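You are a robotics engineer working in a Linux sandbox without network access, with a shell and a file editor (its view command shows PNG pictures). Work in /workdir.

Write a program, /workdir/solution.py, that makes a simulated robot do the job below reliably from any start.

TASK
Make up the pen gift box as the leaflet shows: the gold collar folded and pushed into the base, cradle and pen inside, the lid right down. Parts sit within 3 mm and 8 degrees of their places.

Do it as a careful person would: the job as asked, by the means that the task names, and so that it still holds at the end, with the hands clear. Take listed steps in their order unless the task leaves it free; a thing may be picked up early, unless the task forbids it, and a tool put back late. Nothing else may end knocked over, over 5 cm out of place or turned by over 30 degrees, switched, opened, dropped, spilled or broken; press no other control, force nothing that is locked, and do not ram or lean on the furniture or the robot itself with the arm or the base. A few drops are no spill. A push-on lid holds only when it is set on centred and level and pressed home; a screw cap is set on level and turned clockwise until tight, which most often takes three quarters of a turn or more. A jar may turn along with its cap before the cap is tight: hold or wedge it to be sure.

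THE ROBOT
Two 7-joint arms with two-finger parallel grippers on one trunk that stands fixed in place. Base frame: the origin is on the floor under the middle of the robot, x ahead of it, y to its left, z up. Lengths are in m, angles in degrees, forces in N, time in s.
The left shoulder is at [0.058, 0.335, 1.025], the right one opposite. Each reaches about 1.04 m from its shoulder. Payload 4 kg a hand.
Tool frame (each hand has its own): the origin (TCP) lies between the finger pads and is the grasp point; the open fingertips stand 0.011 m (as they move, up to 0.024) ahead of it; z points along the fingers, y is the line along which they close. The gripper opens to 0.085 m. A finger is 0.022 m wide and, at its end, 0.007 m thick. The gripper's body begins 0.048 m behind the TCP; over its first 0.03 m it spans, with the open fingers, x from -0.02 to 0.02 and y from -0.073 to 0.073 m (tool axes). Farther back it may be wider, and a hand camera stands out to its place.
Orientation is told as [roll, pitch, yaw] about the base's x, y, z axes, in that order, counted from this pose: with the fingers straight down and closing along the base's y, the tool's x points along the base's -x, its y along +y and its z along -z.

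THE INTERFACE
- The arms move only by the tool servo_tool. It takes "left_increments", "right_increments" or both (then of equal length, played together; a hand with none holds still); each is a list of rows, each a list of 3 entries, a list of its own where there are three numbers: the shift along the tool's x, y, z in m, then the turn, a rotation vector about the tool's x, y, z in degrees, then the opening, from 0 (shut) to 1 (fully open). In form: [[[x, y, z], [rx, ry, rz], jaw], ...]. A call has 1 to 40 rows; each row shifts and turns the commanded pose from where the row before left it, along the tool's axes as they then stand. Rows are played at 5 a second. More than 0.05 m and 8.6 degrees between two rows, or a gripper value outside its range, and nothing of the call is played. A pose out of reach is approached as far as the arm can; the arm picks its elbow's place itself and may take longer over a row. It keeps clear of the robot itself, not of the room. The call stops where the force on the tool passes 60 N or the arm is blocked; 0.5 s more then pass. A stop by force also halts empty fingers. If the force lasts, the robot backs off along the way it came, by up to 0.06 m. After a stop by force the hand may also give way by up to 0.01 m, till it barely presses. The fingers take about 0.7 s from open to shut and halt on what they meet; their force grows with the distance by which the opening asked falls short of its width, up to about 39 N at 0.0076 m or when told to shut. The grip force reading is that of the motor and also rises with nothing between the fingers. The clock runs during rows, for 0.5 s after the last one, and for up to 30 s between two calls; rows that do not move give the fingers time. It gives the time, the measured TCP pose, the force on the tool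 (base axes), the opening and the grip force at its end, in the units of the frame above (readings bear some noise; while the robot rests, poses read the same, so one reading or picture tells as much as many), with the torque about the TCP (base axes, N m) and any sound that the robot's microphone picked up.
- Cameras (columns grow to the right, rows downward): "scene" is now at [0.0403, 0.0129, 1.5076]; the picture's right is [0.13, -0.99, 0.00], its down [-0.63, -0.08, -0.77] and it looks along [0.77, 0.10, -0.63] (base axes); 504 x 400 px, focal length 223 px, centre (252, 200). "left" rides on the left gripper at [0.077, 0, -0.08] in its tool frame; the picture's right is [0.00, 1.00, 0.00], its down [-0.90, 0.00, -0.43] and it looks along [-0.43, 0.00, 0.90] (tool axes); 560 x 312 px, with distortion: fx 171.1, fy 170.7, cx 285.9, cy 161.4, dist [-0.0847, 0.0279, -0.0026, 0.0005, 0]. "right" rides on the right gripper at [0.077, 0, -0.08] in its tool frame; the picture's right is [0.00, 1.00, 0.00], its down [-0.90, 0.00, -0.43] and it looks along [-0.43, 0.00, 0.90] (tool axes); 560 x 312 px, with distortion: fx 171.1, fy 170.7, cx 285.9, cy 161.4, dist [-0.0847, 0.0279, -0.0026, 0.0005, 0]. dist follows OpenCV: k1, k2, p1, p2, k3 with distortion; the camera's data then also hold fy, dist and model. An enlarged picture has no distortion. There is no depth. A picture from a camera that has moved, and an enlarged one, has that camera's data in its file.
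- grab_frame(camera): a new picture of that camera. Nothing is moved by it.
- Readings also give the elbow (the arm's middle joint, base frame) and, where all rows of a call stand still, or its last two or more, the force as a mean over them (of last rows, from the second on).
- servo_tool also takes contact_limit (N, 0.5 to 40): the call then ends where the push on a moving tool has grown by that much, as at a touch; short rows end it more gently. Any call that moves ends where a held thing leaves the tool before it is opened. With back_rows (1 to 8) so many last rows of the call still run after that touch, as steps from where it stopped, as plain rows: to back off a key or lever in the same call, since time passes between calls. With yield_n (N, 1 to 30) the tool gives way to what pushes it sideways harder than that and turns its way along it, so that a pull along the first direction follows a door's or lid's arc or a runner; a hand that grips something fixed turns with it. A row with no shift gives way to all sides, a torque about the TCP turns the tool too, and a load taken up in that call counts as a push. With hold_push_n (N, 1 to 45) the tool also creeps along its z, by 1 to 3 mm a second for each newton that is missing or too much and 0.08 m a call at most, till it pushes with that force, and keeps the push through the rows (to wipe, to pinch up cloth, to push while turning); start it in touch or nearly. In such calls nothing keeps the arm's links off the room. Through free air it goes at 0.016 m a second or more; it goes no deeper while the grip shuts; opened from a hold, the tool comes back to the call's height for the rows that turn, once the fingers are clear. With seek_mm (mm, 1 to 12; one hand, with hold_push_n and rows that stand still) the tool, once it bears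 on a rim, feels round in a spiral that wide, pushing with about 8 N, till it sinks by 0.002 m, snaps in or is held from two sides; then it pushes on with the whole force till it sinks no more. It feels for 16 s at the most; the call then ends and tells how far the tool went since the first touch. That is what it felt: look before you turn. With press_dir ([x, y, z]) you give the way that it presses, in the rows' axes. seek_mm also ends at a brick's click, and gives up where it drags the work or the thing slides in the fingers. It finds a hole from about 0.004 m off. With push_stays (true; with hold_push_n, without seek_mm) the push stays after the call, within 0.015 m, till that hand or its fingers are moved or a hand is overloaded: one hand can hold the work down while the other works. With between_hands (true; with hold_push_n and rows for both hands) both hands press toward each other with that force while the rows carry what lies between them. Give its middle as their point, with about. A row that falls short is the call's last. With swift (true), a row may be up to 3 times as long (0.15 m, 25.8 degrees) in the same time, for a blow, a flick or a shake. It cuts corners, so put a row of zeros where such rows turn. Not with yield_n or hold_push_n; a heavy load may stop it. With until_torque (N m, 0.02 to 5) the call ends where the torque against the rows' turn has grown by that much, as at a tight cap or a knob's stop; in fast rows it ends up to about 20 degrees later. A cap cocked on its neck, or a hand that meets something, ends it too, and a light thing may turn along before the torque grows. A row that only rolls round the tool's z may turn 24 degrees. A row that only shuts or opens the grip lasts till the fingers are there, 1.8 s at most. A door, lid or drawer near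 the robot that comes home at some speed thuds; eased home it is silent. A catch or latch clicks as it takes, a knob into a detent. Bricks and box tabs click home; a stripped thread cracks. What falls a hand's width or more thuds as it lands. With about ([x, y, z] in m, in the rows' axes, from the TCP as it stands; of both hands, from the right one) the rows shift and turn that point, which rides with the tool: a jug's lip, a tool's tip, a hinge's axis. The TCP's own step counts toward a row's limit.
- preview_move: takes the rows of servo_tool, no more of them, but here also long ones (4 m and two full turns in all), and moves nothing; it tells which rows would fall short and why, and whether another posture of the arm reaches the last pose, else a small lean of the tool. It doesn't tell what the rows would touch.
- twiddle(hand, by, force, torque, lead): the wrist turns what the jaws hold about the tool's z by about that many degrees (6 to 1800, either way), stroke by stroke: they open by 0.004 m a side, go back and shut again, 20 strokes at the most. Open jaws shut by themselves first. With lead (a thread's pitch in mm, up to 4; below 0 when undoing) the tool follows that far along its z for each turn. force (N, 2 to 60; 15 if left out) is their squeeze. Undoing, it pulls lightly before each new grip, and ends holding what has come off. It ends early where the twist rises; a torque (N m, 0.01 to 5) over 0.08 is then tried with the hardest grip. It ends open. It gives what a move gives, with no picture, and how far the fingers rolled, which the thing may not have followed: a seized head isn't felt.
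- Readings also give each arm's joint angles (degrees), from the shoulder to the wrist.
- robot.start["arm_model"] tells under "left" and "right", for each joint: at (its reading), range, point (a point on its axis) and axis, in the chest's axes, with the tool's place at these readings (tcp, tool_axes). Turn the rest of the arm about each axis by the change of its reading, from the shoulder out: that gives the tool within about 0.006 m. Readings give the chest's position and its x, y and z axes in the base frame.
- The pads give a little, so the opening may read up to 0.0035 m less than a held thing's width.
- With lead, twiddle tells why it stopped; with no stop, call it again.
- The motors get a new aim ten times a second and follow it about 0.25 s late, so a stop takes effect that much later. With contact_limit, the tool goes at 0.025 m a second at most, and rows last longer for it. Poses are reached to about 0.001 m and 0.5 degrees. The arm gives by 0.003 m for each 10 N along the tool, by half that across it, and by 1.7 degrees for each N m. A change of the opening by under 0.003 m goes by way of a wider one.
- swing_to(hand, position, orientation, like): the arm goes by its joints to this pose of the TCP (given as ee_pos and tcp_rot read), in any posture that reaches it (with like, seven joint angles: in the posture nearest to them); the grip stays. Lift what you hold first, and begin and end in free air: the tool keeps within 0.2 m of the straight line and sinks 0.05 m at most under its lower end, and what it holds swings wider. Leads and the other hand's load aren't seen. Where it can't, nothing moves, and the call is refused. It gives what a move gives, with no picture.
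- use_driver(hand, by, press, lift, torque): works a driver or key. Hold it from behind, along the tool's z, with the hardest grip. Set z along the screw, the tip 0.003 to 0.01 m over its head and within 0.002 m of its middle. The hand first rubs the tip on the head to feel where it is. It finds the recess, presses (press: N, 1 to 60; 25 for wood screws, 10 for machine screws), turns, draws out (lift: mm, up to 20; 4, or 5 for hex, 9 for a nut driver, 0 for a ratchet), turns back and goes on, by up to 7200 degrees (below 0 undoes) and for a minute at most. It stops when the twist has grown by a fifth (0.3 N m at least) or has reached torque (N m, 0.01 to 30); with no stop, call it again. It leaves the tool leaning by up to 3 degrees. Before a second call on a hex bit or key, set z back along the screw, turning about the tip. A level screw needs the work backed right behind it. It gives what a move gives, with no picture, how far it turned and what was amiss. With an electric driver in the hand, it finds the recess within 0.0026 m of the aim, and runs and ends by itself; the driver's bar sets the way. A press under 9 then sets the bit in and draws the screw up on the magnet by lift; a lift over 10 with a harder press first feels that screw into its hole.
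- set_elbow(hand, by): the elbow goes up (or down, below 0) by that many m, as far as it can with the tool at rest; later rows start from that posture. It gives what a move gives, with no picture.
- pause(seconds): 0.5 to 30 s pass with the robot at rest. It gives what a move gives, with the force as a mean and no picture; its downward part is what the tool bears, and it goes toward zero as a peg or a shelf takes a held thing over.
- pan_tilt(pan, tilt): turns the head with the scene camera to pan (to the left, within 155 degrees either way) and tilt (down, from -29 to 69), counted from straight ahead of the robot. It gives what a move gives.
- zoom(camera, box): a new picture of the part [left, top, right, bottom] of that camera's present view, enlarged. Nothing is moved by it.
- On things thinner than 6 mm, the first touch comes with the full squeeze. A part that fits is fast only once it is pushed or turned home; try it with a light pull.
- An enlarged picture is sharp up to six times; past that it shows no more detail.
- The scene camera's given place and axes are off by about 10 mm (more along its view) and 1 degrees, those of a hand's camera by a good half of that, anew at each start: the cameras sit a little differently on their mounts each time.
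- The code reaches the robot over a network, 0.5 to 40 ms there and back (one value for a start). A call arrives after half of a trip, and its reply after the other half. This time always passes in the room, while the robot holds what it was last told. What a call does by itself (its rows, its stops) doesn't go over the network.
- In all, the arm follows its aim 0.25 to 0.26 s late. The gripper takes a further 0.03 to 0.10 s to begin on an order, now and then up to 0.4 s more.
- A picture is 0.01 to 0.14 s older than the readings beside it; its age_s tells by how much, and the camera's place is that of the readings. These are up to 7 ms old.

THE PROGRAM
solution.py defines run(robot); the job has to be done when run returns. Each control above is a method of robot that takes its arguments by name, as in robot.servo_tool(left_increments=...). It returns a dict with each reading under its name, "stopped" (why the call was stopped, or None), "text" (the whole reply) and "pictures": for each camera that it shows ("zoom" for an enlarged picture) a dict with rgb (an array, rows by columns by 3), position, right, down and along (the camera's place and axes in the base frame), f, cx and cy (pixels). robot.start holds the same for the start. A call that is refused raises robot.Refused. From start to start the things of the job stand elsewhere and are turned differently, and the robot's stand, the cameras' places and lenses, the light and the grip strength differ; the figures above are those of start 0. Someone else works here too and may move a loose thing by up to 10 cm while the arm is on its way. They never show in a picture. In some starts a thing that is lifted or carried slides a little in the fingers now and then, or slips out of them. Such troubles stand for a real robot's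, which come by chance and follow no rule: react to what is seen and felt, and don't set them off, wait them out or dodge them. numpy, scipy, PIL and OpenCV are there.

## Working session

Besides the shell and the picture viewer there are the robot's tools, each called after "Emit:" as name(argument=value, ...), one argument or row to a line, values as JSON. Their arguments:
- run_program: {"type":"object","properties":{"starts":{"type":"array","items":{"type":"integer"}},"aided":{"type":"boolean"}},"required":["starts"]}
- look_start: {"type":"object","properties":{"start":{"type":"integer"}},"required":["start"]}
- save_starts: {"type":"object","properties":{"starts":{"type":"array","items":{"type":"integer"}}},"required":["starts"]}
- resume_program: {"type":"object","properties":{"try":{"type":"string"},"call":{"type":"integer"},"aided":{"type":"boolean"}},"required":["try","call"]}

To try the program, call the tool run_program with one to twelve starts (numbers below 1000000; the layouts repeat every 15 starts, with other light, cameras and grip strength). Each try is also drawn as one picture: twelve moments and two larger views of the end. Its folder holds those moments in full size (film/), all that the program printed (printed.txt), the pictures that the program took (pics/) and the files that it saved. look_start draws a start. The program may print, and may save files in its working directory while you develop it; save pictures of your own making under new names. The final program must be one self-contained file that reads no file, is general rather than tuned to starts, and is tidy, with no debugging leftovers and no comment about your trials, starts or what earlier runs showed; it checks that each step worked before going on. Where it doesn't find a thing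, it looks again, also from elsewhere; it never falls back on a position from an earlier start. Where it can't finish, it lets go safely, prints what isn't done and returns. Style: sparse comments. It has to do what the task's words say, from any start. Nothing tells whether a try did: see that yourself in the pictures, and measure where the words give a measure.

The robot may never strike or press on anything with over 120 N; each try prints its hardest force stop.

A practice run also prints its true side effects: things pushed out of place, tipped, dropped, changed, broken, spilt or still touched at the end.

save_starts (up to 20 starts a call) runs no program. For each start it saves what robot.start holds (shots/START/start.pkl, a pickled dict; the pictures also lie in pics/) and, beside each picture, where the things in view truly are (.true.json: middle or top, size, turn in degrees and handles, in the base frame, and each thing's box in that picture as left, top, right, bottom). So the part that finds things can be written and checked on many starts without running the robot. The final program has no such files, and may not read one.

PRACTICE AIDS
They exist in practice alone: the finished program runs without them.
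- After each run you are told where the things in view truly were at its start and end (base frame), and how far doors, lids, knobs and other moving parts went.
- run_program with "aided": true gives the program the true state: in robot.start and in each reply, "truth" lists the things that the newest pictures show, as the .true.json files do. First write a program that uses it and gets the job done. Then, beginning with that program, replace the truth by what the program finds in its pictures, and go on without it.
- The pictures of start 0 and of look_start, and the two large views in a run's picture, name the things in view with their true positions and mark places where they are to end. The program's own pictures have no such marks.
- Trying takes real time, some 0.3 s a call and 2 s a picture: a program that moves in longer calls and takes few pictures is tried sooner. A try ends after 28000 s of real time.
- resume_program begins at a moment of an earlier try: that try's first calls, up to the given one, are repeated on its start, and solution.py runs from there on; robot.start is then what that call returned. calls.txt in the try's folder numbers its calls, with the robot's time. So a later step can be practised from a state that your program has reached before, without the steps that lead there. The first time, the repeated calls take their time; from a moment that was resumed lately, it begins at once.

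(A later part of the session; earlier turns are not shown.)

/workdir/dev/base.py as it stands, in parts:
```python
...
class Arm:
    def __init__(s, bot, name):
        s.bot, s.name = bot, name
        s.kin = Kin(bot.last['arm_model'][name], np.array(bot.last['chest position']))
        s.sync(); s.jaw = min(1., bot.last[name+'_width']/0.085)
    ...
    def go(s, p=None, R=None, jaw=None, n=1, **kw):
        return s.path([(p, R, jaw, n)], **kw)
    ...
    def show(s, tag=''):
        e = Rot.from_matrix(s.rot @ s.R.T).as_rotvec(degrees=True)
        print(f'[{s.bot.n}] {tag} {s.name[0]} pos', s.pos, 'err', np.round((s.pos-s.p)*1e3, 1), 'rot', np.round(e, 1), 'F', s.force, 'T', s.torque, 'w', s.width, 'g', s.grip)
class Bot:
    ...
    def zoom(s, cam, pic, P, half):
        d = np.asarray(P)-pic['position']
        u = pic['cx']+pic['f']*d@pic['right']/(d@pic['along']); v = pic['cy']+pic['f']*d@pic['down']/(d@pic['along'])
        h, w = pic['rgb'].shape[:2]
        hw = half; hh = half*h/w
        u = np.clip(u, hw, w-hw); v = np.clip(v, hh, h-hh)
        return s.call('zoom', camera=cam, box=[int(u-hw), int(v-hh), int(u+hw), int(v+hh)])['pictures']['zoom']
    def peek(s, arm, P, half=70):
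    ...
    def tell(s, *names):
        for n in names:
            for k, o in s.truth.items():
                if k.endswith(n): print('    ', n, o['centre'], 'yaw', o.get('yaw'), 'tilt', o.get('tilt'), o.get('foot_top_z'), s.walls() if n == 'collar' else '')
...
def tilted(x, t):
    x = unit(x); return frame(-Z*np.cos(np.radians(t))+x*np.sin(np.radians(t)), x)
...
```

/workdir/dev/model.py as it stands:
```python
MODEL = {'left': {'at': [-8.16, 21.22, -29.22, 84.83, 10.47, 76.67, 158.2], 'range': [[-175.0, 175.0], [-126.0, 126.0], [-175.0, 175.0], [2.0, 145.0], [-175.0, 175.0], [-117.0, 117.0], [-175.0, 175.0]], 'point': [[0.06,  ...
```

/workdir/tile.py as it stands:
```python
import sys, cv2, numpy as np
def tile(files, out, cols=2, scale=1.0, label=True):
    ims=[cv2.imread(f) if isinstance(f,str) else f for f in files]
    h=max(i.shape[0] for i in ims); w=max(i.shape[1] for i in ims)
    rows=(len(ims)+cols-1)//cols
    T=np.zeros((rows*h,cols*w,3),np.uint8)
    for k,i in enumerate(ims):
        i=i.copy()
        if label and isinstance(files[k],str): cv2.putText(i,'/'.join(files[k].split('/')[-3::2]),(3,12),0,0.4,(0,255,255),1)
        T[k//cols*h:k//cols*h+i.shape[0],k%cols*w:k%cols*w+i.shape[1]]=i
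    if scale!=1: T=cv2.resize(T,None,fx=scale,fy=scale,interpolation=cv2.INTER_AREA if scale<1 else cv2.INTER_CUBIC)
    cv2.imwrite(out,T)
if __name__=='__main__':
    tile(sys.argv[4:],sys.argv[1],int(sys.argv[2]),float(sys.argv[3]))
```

View /tmp/t.png

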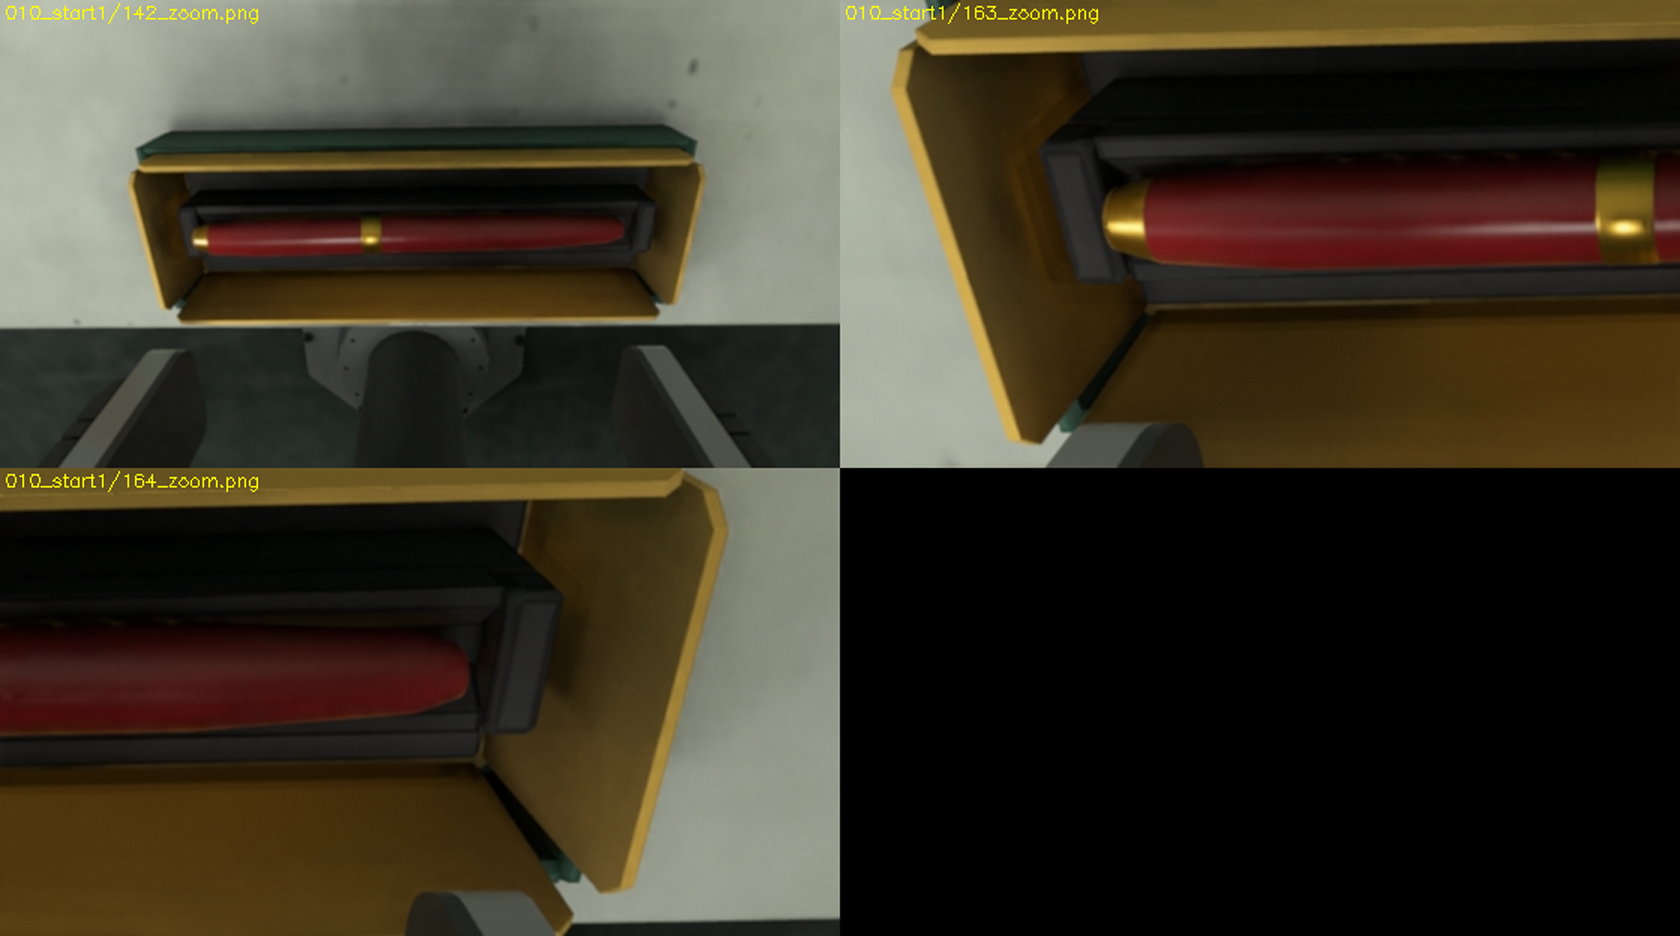

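```bash
cd /workdir; cat > dev/layouts.py <<'EOF'
import json, glob, pickle, numpy as np, cv2
from tile import tile
def truth(s):
    T={}
    for f in sorted(glob.glob(f'shots/{s}/pics/*.true.json')):
        for o in json.load(open(f))['things']: T[o['name']]=o
    return T
ims=[]
for s in range(15):
    st=pickle.load(open(f'shots/{s}/start.pkl','rb'))
    T=truth(s)
    S=450.; W,H=int(1.1*S),int(0.6*S)
    def px(p): return (int((0.55-p[1])*S),int((1.02-p[0])*S))
    pic=st['pictures']['scene']
    yy,xx=np.mgrid[0:H,0:W]
    P=np.stack([1.02-yy/S,0.55-xx/S,np.full(xx.shape,0.74)],-1)-np.array(pic['position'])
    d=P@np.array(pic['along'])
    u=pic['cx']+pic['f']*(P@np.array(pic['right']))/d; v=pic['cy']+pic['f']*(P@np.array(pic['down']))/d
    im=cv2.remap(np.ascontiguousarray(pic['rgb'][...,::-1]),u.astype('f4'),v.astype('f4'),cv2.INTER_LINEAR)
    for n,o in T.items():
        if 'wall' in n: continue
        a,b=o['size'][:2]
        if 'collar' in n: a,b=0.23,0.116
        c=np.array(o['centre'][:2]); t=np.radians(o['yaw']); u=np.array([np.cos(t),np.sin(t)]); v=np.array([-u[1],u[0]])
        cv2.polylines(im,[np.array([px(c+i*a/2*u+j*b/2*v) for i,j in[(1,1),(1,-1),(-1,-1),(-1,1)]])],True,{'base':(0,255,0),'collar':(0,255,255),'cradle':(255,0,255),'pen':(0,0,255),'lid':(255,255,0),'rest':(0,128,255)}[n.split()[-1]],1)
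    for x in (0.5,0.7): cv2.line(im,px((x,0.55)),px((x,-0.55)),(255,0,0),1)
    cv2.line(im,px((0.4,0)),px((1.1,0)),(255,0,0),1)
    cv2.putText(im,str(s),(5,20),0,0.7,(0,255,255),2)
    ims.append(im)
cv2.imwrite('/tmp/t.png',np.vstack([np.hstack(ims[i:i+3]) for i in range(0,15,3)]))
EOF
PYTHONPATH=. python3 dev/layouts.py
```

```text
Traceback (most recent call last):
  File "/workdir/dev/layouts.py", line 1, in <module>
    import json, glob, pickle, numpy as np, cv2
ModuleNotFoundError: No module named 'cv2'
```

View /tmp/t.png

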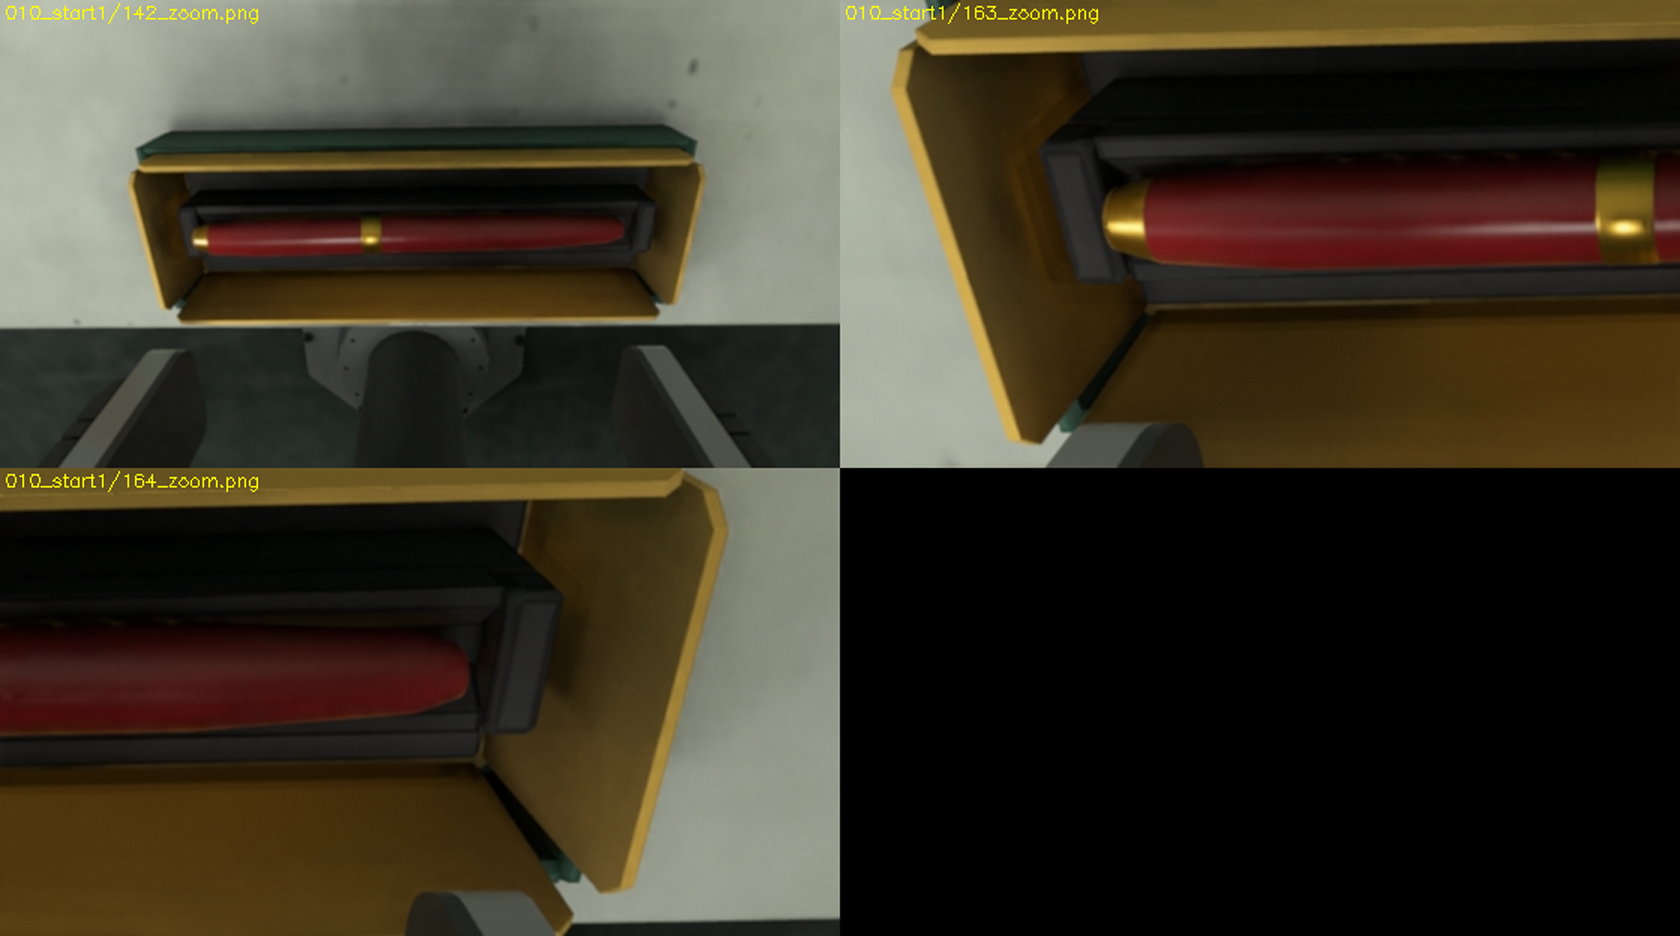

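```bash
cd /workdir; echo $PYTHONPATH; sed -i '/from tile import tile/d' dev/layouts.py; python3 dev/layouts.py
```

```text
(no output)
```

View /tmp/t.png

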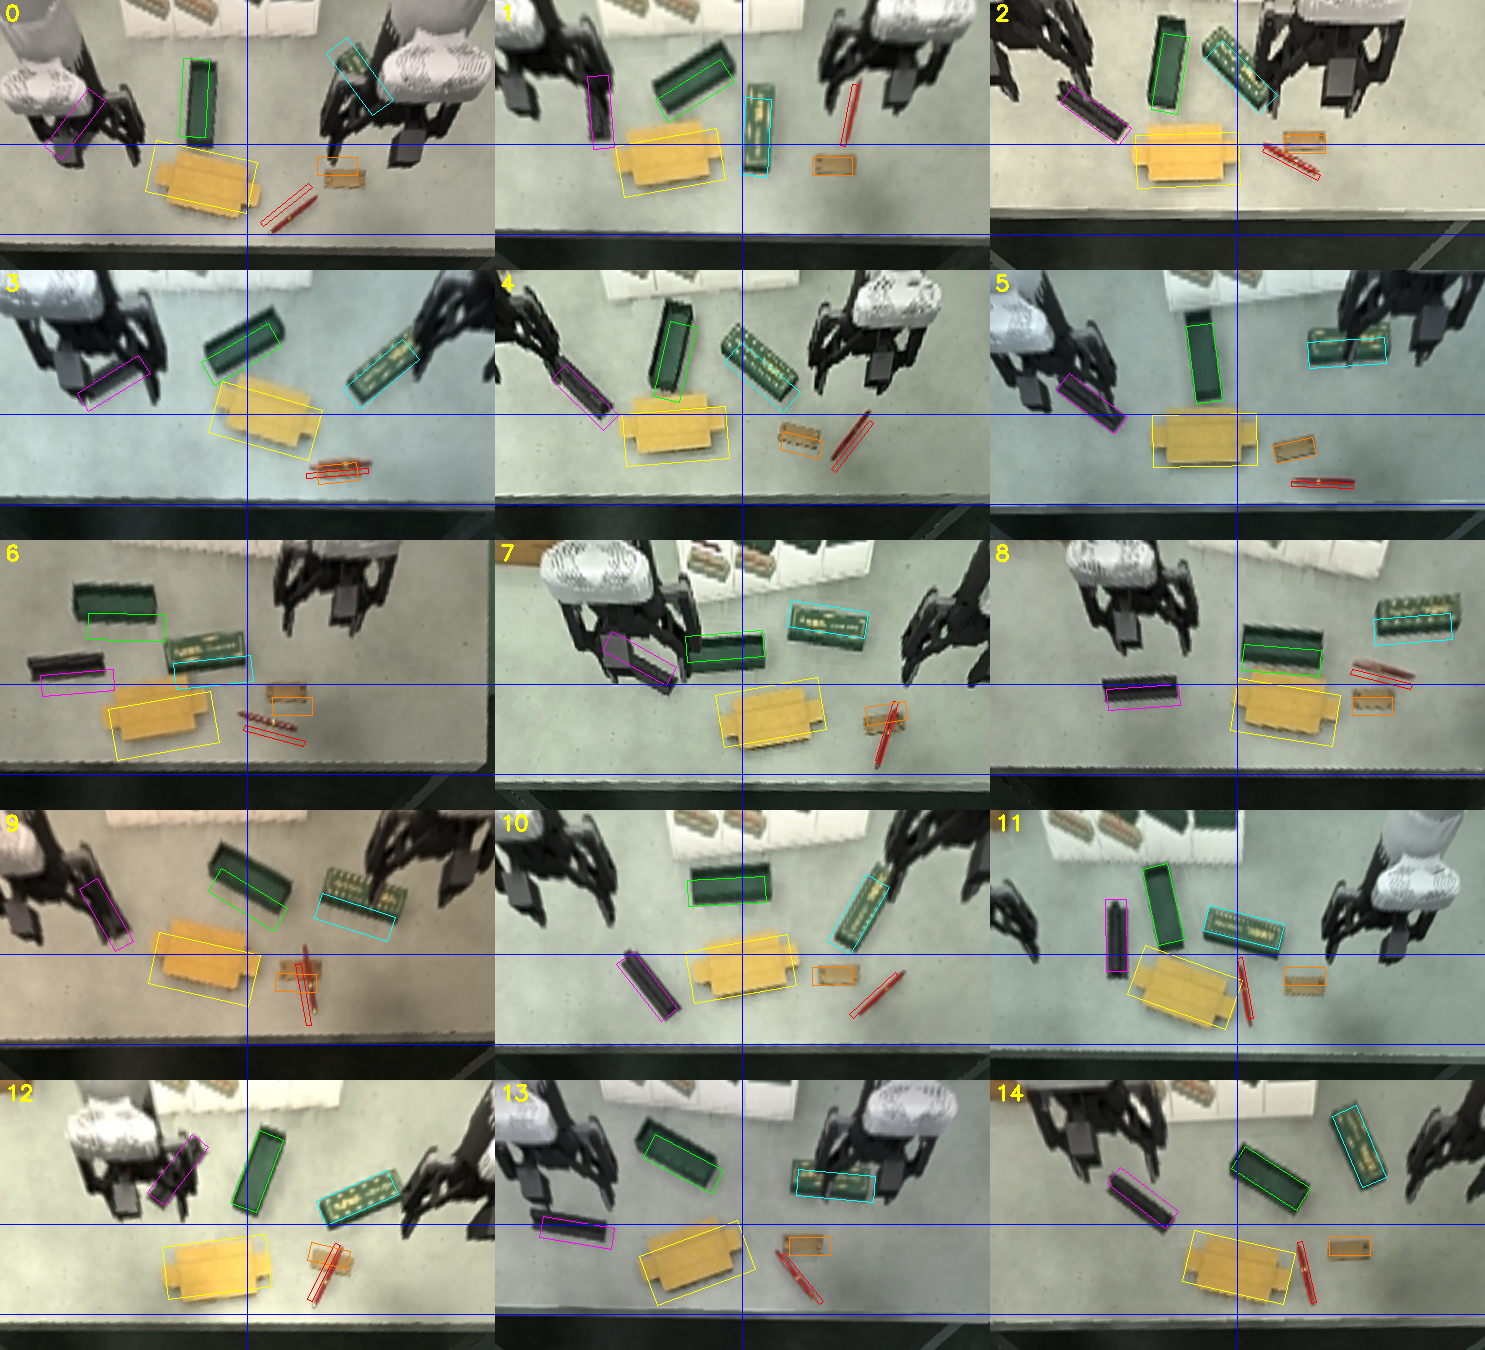

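```bash
cd /workdir; sed -n 112,130p runs/009_start1/calls.txt | cut -c1-150; cat > dev/e9.py <<'EOF'
def run(robot):
    b = Bot(robot, MODEL); L, R = b.L, b.Rt
    T = b.truth
    R.jaw = 0.052/0.085
    R.go(n=2); R.show(); b.tell('lid', 'base')
    G = tilted(Y, 15); p0 = np.array([0.555, -0.021, 0.812])
    R.go(p0, G); R.show('move')
    for k in range(4):
        R.go(n=3); R.show('wait')
    def settle(p, n=4):
        for k in range(n):
            e = p-R.pos
            if np.abs(e).max() < 0.0002: break
            R.go(R.p+e, n=2); print('   settle', ((R.pos-p)*1e3).round(1))
    settle(p0)
    for off in [(3, 0), (2, 0), (-2, 0), (1.2, 0), (0, 3), (0, 2), (0, -2), (0, 1.2), (0, 0)]:
        c = np.array(T['gold card collar']['centre']); 
        p = np.array([c[0], c[1], 0.806])+np.r_[off, 0]*1e-3
        print('OFFSET', off)
        R.go(p, n=2); settle(p); b.tell('lid', 'collar')
        z = R.p[2]
        for k in range(6):
            R.go(R.p-Z*0.003, n=2); R.show(); 
            if R.force[2] > 22 or R.pos[2] < 0.796: break
        b.tell('lid', 'collar')
        R.go([*R.p[:2], 0.812], step=0.005); 
        if R.pos[2] < 0.81: R.go([*R.p[:2], 0.812], step=0.005)
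        b.tell('lid', 'collar')
EOF
cat dev/base.py dev/model.py dev/e9.py > solution.py
```

```text
112 197.7 s servo_tool
113 200.6 s servo_tool
114 200.7 s zoom
115 202.2 s servo_tool
116 202.2 s zoom
117 203.8 s servo_tool
118 207.3 s servo_tool
119 208.4 s servo_tool
120 208.4 s grab_frame
121 211.4 s servo_tool
122 212.4 s servo_tool
123 215.5 s servo_tool
124 215.6 s zoom
125 216.5 s servo_tool
126 217.5 s servo_tool
127 218.4 s servo_tool
128 219.4 s servo_tool
129 220.3 s servo_tool
130 221.3 s servo_tool
```

Emit:
resume_program(
  try="009_start1",
  call=122,
  aided=true,
)

```text
start 1: the program ran to its end; ended at 316 s after 104 calls; force stops 0; side effects: pb lid is still touched; picture: runs/011_start1/film.png
truly, at the start (base frame, m): pen box base middle [0.817, 0.106, 0.752], turned 122.0 degrees; gold card collar middle [0.658, 0.16, 0.753], turned -80.0 degrees; velvet pen cradle middle [0.771, 0.315, 0.751], turned -175.0 degrees; lacquer pen middle [0.764, -0.237, 0.746], turned -12.0 degrees; pen box lid middle [0.715, -0.032, 0.75], turned 177.0 degrees; pen rest middle [0.65, -0.2, 0.745], turned -90.0 degrees; gold card collar left wall middle [0.641, 0.258, 0.753], turned to -0.0 degrees (shut 90.0, open 0.0); gold card collar front wall middle [0.617, 0.153, 0.753], turned to -0.0 degrees (shut 90.0, open 0.0); gold card collar back wall middle [0.699, 0.168, 0.753], turned to -0.0 degrees (shut 90.0, open 0.0); gold card collar right wall middle [0.675, 0.063, 0.753], turned to -0.0 degrees (shut 90.0, open 0.0)
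truly, at the end (base frame, m): pen box base middle [0.565, -0.014, 0.752], turned 90.0 degrees; gold card collar middle [0.565, -0.014, 0.766], turned -90.0 degrees; velvet pen cradle middle [0.565, -0.014, 0.778], turned 90.0 degrees; lacquer pen middle [0.565, -0.012, 0.789], turned 90.0 degrees; pen box lid middle [0.564, -0.014, 0.801], turned -90.0 degrees; gold card collar front wall middle [0.539, -0.014, 0.783], turned to 88.5 degrees (shut 90.0, open 0.0); gold card collar back wall middle [0.59, -0.013, 0.783], turned to 89.8 degrees (shut 90.0, open 0.0); gold card collar right wall middle [0.565, -0.097, 0.783], turned to 87.6 degrees (shut 90.0, open 0.0); gold card collar left wall middle [0.564, 0.068, 0.783], turned to 90.7 degrees (shut 90.0, open 0.0); wooden block middle [0.658, 0.16, 0.746], turned -80.0 degrees; pen rest middle [0.65, -0.2, 0.745], turned -90.0 degrees
truly, parts that move: gold card collar left wall turns from 90 (shut) to 0 (open) degrees: -0 at the start, -0 to 91.8 on the way, 90.7 at the end; gold card collar front wall turns from 90 (shut) to 0 (open) degrees: -0 at the start, -0 to 88.9 on the way, 88.5 at the end; gold card collar back wall turns from 90 (shut) to 0 (open) degrees: -0 at the start, -0 to 91.6 on the way, 89.8 at the end; gold card collar right wall turns from 90 (shut) to 0 (open) degrees: -0 at the start, -0 to 89.9 on the way, 87.6 at the end
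 90.6, 'right': 87.7}
OFFSET (0, 1.2)
   settle [0.1 0.9 0.7]
   settle [ 0.  -0.5  0.3]
   settle [ 0.  -0.4  0.1]
   settle [-0.1  0.5 -0.2]
     lid [0.564, -0.014, 0.791] yaw -90.0 tilt 0 [0.781, 0.801] 
     collar [0.565, -0.014, 0.756] yaw -90.0 tilt 2 [0.754, 0.757] {'front': 88.9, 'back': 89.6, 'left': 90.6, 'right': 87.7}
[90]  r pos [ 0.5641 -0.0141  0.8027] err [ 0.4 -2.1  2.9] rot [ 0.2 -0.3  0.3] F [-0.4  0.4  0.1] T [-0.01  0.   -0.01] w 0.0579 g 17.4
[91]  r pos [ 0.5643 -0.0145  0.7994] err [ 0.6 -2.5  2.6] rot [ 0.2 -0.3  0.3] F [ 0.5  0.7 -1.5] T [0.   0.03 0.01] w 0.0579 g 17.4
[92]  r pos [ 0.5647 -0.0144  0.7976] err [ 1.  -2.4  3.8] rot [ 0.2 -0.3  0.3] F [ 0.  -0.7  0.2] T [-0.04  0.01 -0.02] w 0.0579 g 17.6
[93]  r pos [ 0.5647 -0.0141  0.7942] err [ 1.  -2.1  3.4] rot [ 0.2 -0.3  0.3] F [ 0.4 -0.1 -0.9] T [-0.01  0.04  0.02] w 0.0579 g 16.9
     lid [0.565, -0.014, 0.779] yaw -90.0 tilt 0 [0.769, 0.789] 
     collar [0.566, -0.013, 0.744] yaw -90.0 tilt 1 [0.743, 0.745] {'front': 88.6, 'back': 89.8, 'left': 90.6, 'right': 87.8}
     lid [0.564, -0.015, 0.801] yaw -90.0 tilt 0 [0.791, 0.811] 
     collar [0.565, -0.014, 0.766] yaw -90.0 tilt 1 [0.765, 0.767] {'front': 88.6, 'back': 89.8, 'left': 90.6, 'right': 87.8}
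OFFSET (0, 0)
   settle [ 0.6 -0.2 -1. ]
   settle [0.7 0.9 0.2]
   settle [-0.2 -0.3  0.1]
   settle [-0.3 -0.3  0. ]
     lid [0.565, -0.014, 0.791] yaw -90.0 tilt 0 [0.781, 0.801] 
     collar [0.565, -0.014, 0.756] yaw -90.0 tilt 0 [0.755, 0.757] {'front': 88.5, 'back': 89.8, 'left': 90.7, 'right': 87.6}
[100]  r pos [ 0.5647 -0.0133  0.8036] err [ 0.9 -2.   4.1] rot [ 0.2 -0.3  0.3] F [-0.2 -0.2 -0.3] T [-0.03 -0.01 -0.01] w 0.0579 g 17.7
[101]  r pos [ 0.5642 -0.0143  0.801 ] err [ 0.4 -3.   4.5] rot [ 0.2 -0.3  0.3] F [-1.2 -0.2 -0.4] T [0.01 0.01 0.02] w 0.0579 g 17.8
[102]  r pos [ 0.5644 -0.0142  0.7962] err [ 0.6 -2.9  2.7] rot [ 0.2 -0.3  0.3] F [-0.3  0.  -0.9] T [ 0.01  0.   -0.01] w 0.0579 g 17.9
[103]  r pos [ 0.5643 -0.0142  0.7946] err [ 0.5 -2.9  4.1] rot [ 0.2 -0.3  0.3] F [-0.3 -0.6 -0.5] T [ 0.02 -0.02  0.  ] w 0.0579 g 17.6
     lid [0.564, -0.014, 0.78] yaw -90.0 tilt 0 [0.769, 0.79] 
     collar [0.565, -0.013, 0.744] yaw -90.0 tilt 0 [0.743, 0.746] {'front': 88.5, 'back': 89.8, 'left': 90.7, 'right': 87.6}
     lid [0.564, -0.014, 0.801] yaw -90.0 tilt 0 [0.791, 0.811] 
     collar [0.565, -0.014, 0.766] yaw -90.0 tilt 0 [0.765, 0.767] {'front': 88.5, 'back': 89.8, 'left': 90.7, 'right': 87.6}
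```

```bash
cd /workdir; cat runs/011_start1/printed.txt | sed -e 's/yaw -90.0 tilt 0//' | cut -c1-130
```

```text
[1]  r pos [ 0.5546 -0.0203  0.8288] err [ 0.  -0.1  0. ] rot [0. 0. 0.] F [-0.7  0.5 -0.4] T [ 0.    0.   -0.01] w 0.0579 g 17.4
     lid [0.554, -0.021, 0.814]  [0.803, 0.824] 
     base [0.555, -0.021, 0.752] yaw 90.0 tilt 0 [0.74, 0.764] 
[2] move r pos [ 0.5563 -0.0218  0.8119] err [ 1.3 -0.8 -0.1] rot [ 0.3 -0.4  0.4] F [-0.9 -0.4  0.8] T [0.04 0.   0.  ] w 0.0579 
[3] wait r pos [ 0.5561 -0.0217  0.8124] err [ 1.1 -0.7  0.4] rot [ 0.3 -0.4  0.4] F [-0.1 -0.3 -0.1] T [0.02 0.06 0.  ] w 0.0579 
[4] wait r pos [ 0.5561 -0.0217  0.8123] err [ 1.1 -0.7  0.3] rot [ 0.3 -0.4  0.4] F [ 0.3 -0.4 -0.7] T [-0.01 -0.08 -0.02] w 0.05
[5] wait r pos [ 0.5561 -0.0217  0.8123] err [ 1.1 -0.7  0.3] rot [ 0.3 -0.4  0.4] F [ 0.5  0.4 -1.7] T [ 0.01  0.01 -0.02] w 0.05
[6] wait r pos [ 0.5561 -0.0217  0.8123] err [ 1.1 -0.7  0.3] rot [ 0.3 -0.4  0.4] F [-0.5 -0.1 -0.3] T [0.   0.   0.07] w 0.0579 
   settle [-0.9  0.1 -0.1]
   settle [0.6 0.2 0.2]
   settle [-0.6  0.4 -0.2]
   settle [-0.4 -0.8 -0.2]
OFFSET (3, 0)
   settle [-0.7 -0.6 -0.3]
   settle [-0.1  0.7  1. ]
   settle [-0.2 -0.8 -0.3]
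   settle [-0.2 -0.8 -0.3]
     lid [0.559, -0.021, 0.79] yaw -90.0 tilt 1 [0.78, 0.801] 
     collar [0.556, -0.02, 0.744]  [0.743, 0.744] {'front': 87.1, 'back': 89.0, 'left': 88.8, 'right': 87.9}
[16]  r pos [ 0.5589 -0.0196  0.8032] err [-0.6 -0.7  0.1] rot [ 0.3 -0.4  0.4] F [-0.3 -0.6 -1.2] T [-0.01  0.03 -0.02] w 0.0579 
[17]  r pos [ 0.5591 -0.0206  0.8009] err [-0.4 -1.7  0.8] rot [ 0.2 -0.4  0.4] F [ 0.7 -0.5 -0.3] T [-0.07 -0.01 -0.03] w 0.0579 
[18]  r pos [ 0.5589 -0.0199  0.798 ] err [-0.6 -1.   0.9] rot [ 0.  -0.2  0.3] F [-0.8  0.6  1.3] T [-0.07  0.07 -0.05] w 0.0579 
[19]  r pos [ 0.559  -0.0197  0.7976] err [-0.5 -0.8  3.5] rot [-0.1 -0.1  0.3] F [-0.7 -0.2  5.4] T [-0.16  0.14 -0.02] w 0.0579 
[20]  r pos [ 0.559  -0.0196  0.7973] err [-0.5 -0.7  6.2] rot [-0.1 -0.   0.3] F [-1.9 -2.8  9.5] T [-0.21  0.33  0.05] w 0.0579 
[21]  r pos [ 0.5592 -0.0194  0.7971] err [-0.3 -0.5  9. ] rot [-0.   0.1  0.3] F [-3.4  1.1 12.4] T [-0.21  0.42  0.  ] w 0.0579 
     lid [0.559, -0.019, 0.782]  [0.772, 0.792] 
     collar [0.557, -0.02, 0.743]  [0.743, 0.744] {'front': 86.6, 'back': 89.8, 'left': 88.8, 'right': 89.9}
     lid [0.559, -0.02, 0.797]  [0.787, 0.807] 
     collar [0.557, -0.02, 0.744]  [0.743, 0.744] {'front': 86.3, 'back': 89.9, 'left': 88.8, 'right': 87.9}
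OFFSET (2, 0)
   settle [0.4 0.5 0.3]
   settle [0.5 0.4 0.2]
   settle [-0.5 -0.8  0. ]
   settle [-0.4  0.5  0. ]
     lid [0.559, -0.019, 0.791]  [0.78, 0.801] 
     collar [0.557, -0.02, 0.744]  [0.743, 0.744] {'front': 86.3, 'back': 89.9, 'left': 88.8, 'right': 87.9}
[28]  r pos [ 0.5586 -0.0206  0.8029] err [-0.3 -2.   0.6] rot [ 0.2 -0.3  0.3] F [0.5 0.1 0.1] T [-0.02 -0.02  0.  ] w 0.0579 g 1
[29]  r pos [ 0.559  -0.0205  0.802 ] err [ 0.1 -1.9  2.7] rot [ 0.1 -0.1  0.4] F [-0.9 -0.1  3.9] T [-0.02  0.14  0.05] w 0.0579 
[30]  r pos [ 0.5595 -0.0203  0.8018] err [ 0.6 -1.7  5.5] rot [ 0.1 -0.1  0.4] F [-0.6 -1.3  7.9] T [-0.08  0.24  0.  ] w 0.0579 
[31]  r pos [ 0.5596 -0.0197  0.8011] err [ 0.7 -1.1  7.8] rot [ 0.3 -0.1  0.4] F [-1.5 -0.1 11. ] T [-0.04  0.36  0.01] w 0.0579 
[32]  r pos [ 0.56   -0.0208  0.7972] err [ 1.1 -2.2  6.9] rot [ 0.2 -0.1  0.4] F [-0.3 -0.3  9. ] T [-0.07  0.29  0.03] w 0.0579 
[33]  r pos [ 0.5601 -0.0205  0.7968] err [ 1.2 -1.9  9.5] rot [0.2 0.1 0.4] F [-1.7 -2.4 13.3] T [-0.14  0.47  0.05] w 0.0579 g 1
     lid [0.56, -0.021, 0.782]  [0.771, 0.792] 
     collar [0.557, -0.019, 0.743]  [0.742, 0.744] {'front': 86.8, 'back': 89.7, 'left': 91.8, 'right': 87.2}
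     lid [0.559, -0.02, 0.799]  [0.789, 0.809] 
     collar [0.556, -0.02, 0.744]  [0.743, 0.744] {'front': 86.3, 'back': 89.9, 'left': 89.7, 'right': 87.0}
OFFSET (-2, 0)
   settle [0.2 0.6 0.3]
   settle [ 0.5 -0.6  0.3]
   settle [-0.6  0.7 -0.5]
   settle [ 0.5 -0.5  0.4]
     lid [0.555, -0.02, 0.791]  [0.781, 0.801] 
     collar [0.556, -0.02, 0.744]  [0.743, 0.744] {'front': 86.3, 'back': 89.9, 'left': 89.7, 'right': 87.0}
[40]  r pos [ 0.5545 -0.0203  0.8027] err [-0.  -1.7  0.8] rot [ 0.2 -0.3  0.3] F [-0.2  0.4  0.1] T [ 0.04  0.03 -0.04] w 0.0579 
[41]  r pos [ 0.5547 -0.0204  0.8006] err [ 0.2 -1.8  1.7] rot [ 0.2 -0.3  0.3] F [ 0.2 -0.1 -0.1] T [-0.03  0.    0.05] w 0.0579 
[42]  r pos [ 0.5548 -0.0203  0.8003] err [ 0.3 -1.7  4.4] rot [ 0.2 -0.3  0.3] F [-0.9 -0.1  3. ] T [-0.01  0.05  0.03] w 0.0579 
[43]  r pos [ 0.5543 -0.0201  0.7947] err [-0.2 -1.5  1.8] rot [ 0.2 -0.4  0.3] F [ 0.8 -0.2  0.7] T [-0.03 -0.02  0.01] w 0.0579 
     lid [0.554, -0.02, 0.78]  [0.77, 0.79] 
     collar [0.556, -0.02, 0.744]  [0.743, 0.744] {'front': 86.9, 'back': 91.6, 'left': 90.3, 'right': 88.0}
     lid [0.556, -0.02, 0.798]  [0.788, 0.809] 
     collar [0.557, -0.02, 0.762]  [0.762, 0.763] {'front': 86.9, 'back': 91.6, 'left': 90.3, 'right': 88.0}
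OFFSET (1.2, 0)
   settle [-0.2 -0.3 -0.1]
   settle [-0.1 -0.3  0.3]
   settle [-0.2  0.8 -0.1]
   settle [1.1 0.1 0.4]
     lid [0.559, -0.02, 0.791]  [0.781, 0.801] 
     collar [0.56, -0.019, 0.755]  [0.754, 0.756] {'front': 86.9, 'back': 91.6, 'left': 90.3, 'right': 88.0}
[50]  r pos [ 0.5591 -0.0201  0.8028] err [ 0.4 -2.1  1.4] rot [ 0.2 -0.3  0.3] F [ 0.7 -0.7 -0.4] T [0.   0.01 0.02] w 0.0579 g 1
[51]  r pos [ 0.5592 -0.0199  0.7997] err [ 0.5 -1.9  1.3] rot [ 0.2 -0.3  0.3] F [ 0.2  0.8 -0.5] T [ 0.    0.   -0.02] w 0.0579 
[52]  r pos [ 0.5585 -0.0199  0.7972] err [-0.2 -1.9  1.8] rot [ 0.2 -0.3  0.3] F [ 1.1  0.3 -1.5] T [-0.03  0.01  0.01] w 0.0579 
[53]  r pos [ 0.5585 -0.0194  0.7947] err [-0.2 -1.4  2.3] rot [ 0.2 -0.3  0.3] F [ 0.1 -0.8 -0.2] T [0.03 0.   0.01] w 0.0579 g 1
     lid [0.559, -0.02, 0.78]  [0.769, 0.79] 
     collar [0.56, -0.019, 0.744]  [0.743, 0.744] {'front': 87.2, 'back': 91.3, 'left': 90.2, 'right': 88.1}
     lid [0.558, -0.02, 0.799]  [0.789, 0.809] 
     collar [0.56, -0.02, 0.763]  [0.762, 0.764] {'front': 87.2, 'back': 91.3, 'left': 90.2, 'right': 88.1}
OFFSET (0, 3)
   settle [ 0.3 -0.2  0.4]
   settle [0.3 0.8 0.5]
   settle [ 0.1 -0.7 -0.9]
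   settle [-0.3  0.4 -0.1]
     lid [0.56, -0.017, 0.791]  [0.781, 0.801] 
     collar [0.561, -0.016, 0.755]  [0.754, 0.756] {'front': 87.1, 'back': 91.3, 'left': 90.2, 'right': 88.1}
[60]  r pos [ 0.5588 -0.0165  0.803 ] err [-0.  -2.   1.9] rot [ 0.2 -0.3  0.3] F [ 0.1  0.6 -0.1] T [0.01 0.04 0.01] w 0.0579 g 1
[61]  r pos [ 0.559  -0.0164  0.8004] err [ 0.2 -1.9  2.3] rot [ 0.2 -0.3  0.3] F [ 0.5 -0.1 -0.3] T [-0.02  0.02 -0.01] w 0.0579 
[62]  r pos [ 0.5602 -0.0173  0.797 ] err [ 1.4 -2.8  1.9] rot [ 0.2 -0.3  0.3] F [-0.8  0.1 -1. ] T [0.01 0.02 0.02] w 0.0579 g 1
[63]  r pos [ 0.5602 -0.0172  0.7948] err [ 1.4 -2.7  2.7] rot [ 0.2 -0.3  0.3] F [-1.  -0.1  1. ] T [0.   0.02 0.  ] w 0.0579 g 1
     lid [0.56, -0.017, 0.78]  [0.769, 0.79] 
     collar [0.561, -0.017, 0.744]  [0.743, 0.744] {'front': 87.3, 'back': 91.2, 'left': 90.1, 'right': 88.1}
     lid [0.56, -0.017, 0.8]  [0.789, 0.81] 
     collar [0.561, -0.017, 0.764]  [0.763, 0.764] {'front': 87.3, 'back': 91.1, 'left': 90.1, 'right': 88.2}
OFFSET (0, 2)
   settle [-0.4 -0.3  0.3]
   settle [ 0.6  0.8 -0.1]
   settle [-0.5 -0.4 -0.4]
   settle [ 0.1  0.5 -0.1]
     lid [0.561, -0.015, 0.791]  [0.781, 0.801] 
     collar [0.562, -0.014, 0.755]  [0.754, 0.756] {'front': 87.3, 'back': 91.1, 'left': 90.1, 'right': 88.2}
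[70]  r pos [ 0.5616 -0.0149  0.8031] err [ 1.  -2.7  1.9] rot [ 0.2 -0.3  0.3] F [-0.8 -0.1 -0.4] T [0.   0.01 0.02] w 0.0579 g 1
[71]  r pos [ 0.5604 -0.0151  0.8003] err [-0.2 -2.9  2.1] rot [ 0.2 -0.3  0.3] F [-0.9 -0.1 -0.8] T [-0.02 -0.02 -0.01] w 0.0579 
[72]  r pos [ 0.5617 -0.0147  0.7977] err [ 1.1 -2.5  2.5] rot [ 0.2 -0.3  0.3] F [-0.7  0.3 -0.4] T [-0.01  0.05 -0.01] w 0.0579 
[73]  r pos [ 0.5611 -0.0144  0.795 ] err [ 0.5 -2.2  2.8] rot [ 0.2 -0.3  0.3] F [ 0.4 -0.3 -0.1] T [-0.02  0.01  0.  ] w 0.0579 
     lid [0.561, -0.015, 0.78]  [0.77, 0.79] 
     collar [0.562, -0.014, 0.744]  [0.743, 0.745] {'front': 87.3, 'back': 91.1, 'left': 90.1, 'right': 88.2}
     lid [0.562, -0.015, 0.8]  [0.79, 0.81] 
     collar [0.563, -0.014, 0.764]  [0.764, 0.765] {'front': 87.3, 'back': 91.1, 'left': 90.1, 'right': 88.2}
OFFSET (0, -2)
   settle [0.6 1.1 0.4]
   settle [0.8 0.  0.3]
   settle [-0.7  0.  -0.2]
   settle [-0.8  0.   0.3]
     lid [0.562, -0.016, 0.791]  [0.781, 0.801] 
     collar [0.563, -0.016, 0.755] yaw -90.0 tilt 1 [0.753, 0.757] {'front': 87.5, 'back': 90.9, 'left': 90.7, 'right': 87.6}
[80]  r pos [ 0.5636 -0.0157  0.8035] err [ 1.  -2.   3.1] rot [ 0.2 -0.3  0.3] F [ 0.2 -0.4 -0.2] T [ 0.01  0.01 -0.03] w 0.0579 
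[81]  r pos [ 0.5638 -0.017   0.7995] err [ 1.2 -3.3  2.1] rot [ 0.2 -0.3  0.3] F [-0.5 -0.2 -1.4] T [0.01 0.05 0.03] w 0.0579 g 1
[82]  r pos [ 0.5636 -0.0157  0.7964] err [ 1. -2.  2.] rot [ 0.2 -0.3  0.3] F [ 0.7  0.2 -0.9] T [ 0.    0.   -0.01] w 0.0579 g 1
[83]  r pos [ 0.5639 -0.0169  0.7947] err [ 1.3 -3.2  3.3] rot [ 0.3 -0.3  0.3] F [ 0.4 -0.2  0.3] T [ 0.05 -0.02  0.02] w 0.0579 
     lid [0.564, -0.017, 0.779]  [0.769, 0.79] 
     collar [0.565, -0.016, 0.744]  [0.743, 0.745] {'front': 87.6, 'back': 90.8, 'left': 90.6, 'right': 87.7}
     lid [0.563, -0.017, 0.8]  [0.79, 0.81] 
     collar [0.564, -0.016, 0.765]  [0.764, 0.765] {'front': 87.6, 'back': 90.8, 'left': 90.6, 'right': 87.7}
OFFSET (0, 1.2)
   settle [0.1 0.9 0.7]
   settle [ 0.  -0.5  0.3]
   settle [ 0.  -0.4  0.1]
   settle [-0.1  0.5 -0.2]
     lid [0.564, -0.014, 0.791]  [0.781, 0.801] 
     collar [0.565, -0.014, 0.756] yaw -90.0 tilt 2 [0.754, 0.757] {'front': 88.9, 'back': 89.6, 'left': 90.6, 'right': 87.7}
[90]  r pos [ 0.5641 -0.0141  0.8027] err [ 0.4 -2.1  2.9] rot [ 0.2 -0.3  0.3] F [-0.4  0.4  0.1] T [-0.01  0.   -0.01] w 0.0579 
[91]  r pos [ 0.5643 -0.0145  0.7994] err [ 0.6 -2.5  2.6] rot [ 0.2 -0.3  0.3] F [ 0.5  0.7 -1.5] T [0.   0.03 0.01] w 0.0579 g 1
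[92]  r pos [ 0.5647 -0.0144  0.7976] err [ 1.  -2.4  3.8] rot [ 0.2 -0.3  0.3] F [ 0.  -0.7  0.2] T [-0.04  0.01 -0.02] w 0.0579 
[93]  r pos [ 0.5647 -0.0141  0.7942] err [ 1.  -2.1  3.4] rot [ 0.2 -0.3  0.3] F [ 0.4 -0.1 -0.9] T [-0.01  0.04  0.02] w 0.0579 
     lid [0.565, -0.014, 0.779]  [0.769, 0.789] 
     collar [0.566, -0.013, 0.744] yaw -90.0 tilt 1 [0.743, 0.745] {'front': 88.6, 'back': 89.8, 'left': 90.6, 'right': 87.8}
     lid [0.564, -0.015, 0.801]  [0.791, 0.811] 
     collar [0.565, -0.014, 0.766] yaw -90.0 tilt 1 [0.765, 0.767] {'front': 88.6, 'back': 89.8, 'left': 90.6, 'right': 87.8}
OFFSET (0, 0)
   settle [ 0.6 -0.2 -1. ]
   settle [0.7 0.9 0.2]
   settle [-0.2 -0.3  0.1]
   settle [-0.3 -0.3  0. ]
     lid [0.565, -0.014, 0.791]  [0.781, 0.801] 
     collar [0.565, -0.014, 0.756]  [0.755, 0.757] {'front': 88.5, 'back': 89.8, 'left': 90.7, 'right': 87.6}
[100]  r pos [ 0.5647 -0.0133  0.8036] err [ 0.9 -2.   4.1] rot [ 0.2 -0.3  0.3] F [-0.2 -0.2 -0.3] T [-0.03 -0.01 -0.01] w 0.0579
[101]  r pos [ 0.5642 -0.0143  0.801 ] err [ 0.4 -3.   4.5] rot [ 0.2 -0.3  0.3] F [-1.2 -0.2 -0.4] T [0.01 0.01 0.02] w 0.0579 g 
[102]  r pos [ 0.5644 -0.0142  0.7962] err [ 0.6 -2.9  2.7] rot [ 0.2 -0.3  0.3] F [-0.3  0.  -0.9] T [ 0.01  0.   -0.01] w 0.0579
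[103]  r pos [ 0.5643 -0.0142  0.7946] err [ 0.5 -2.9  4.1] rot [ 0.2 -0.3  0.3] F [-0.3 -0.6 -0.5] T [ 0.02 -0.02  0.  ] w 0.0579
     lid [0.564, -0.014, 0.78]  [0.769, 0.79] 
     collar [0.565, -0.013, 0.744]  [0.743, 0.746] {'front': 88.5, 'back': 89.8, 'left': 90.7, 'right': 87.6}
     lid [0.564, -0.014, 0.801]  [0.791, 0.811] 
     collar [0.565, -0.014, 0.766]  [0.765, 0.767] {'front': 88.5, 'back': 89.8, 'left': 90.7, 'right': 87.6}
```

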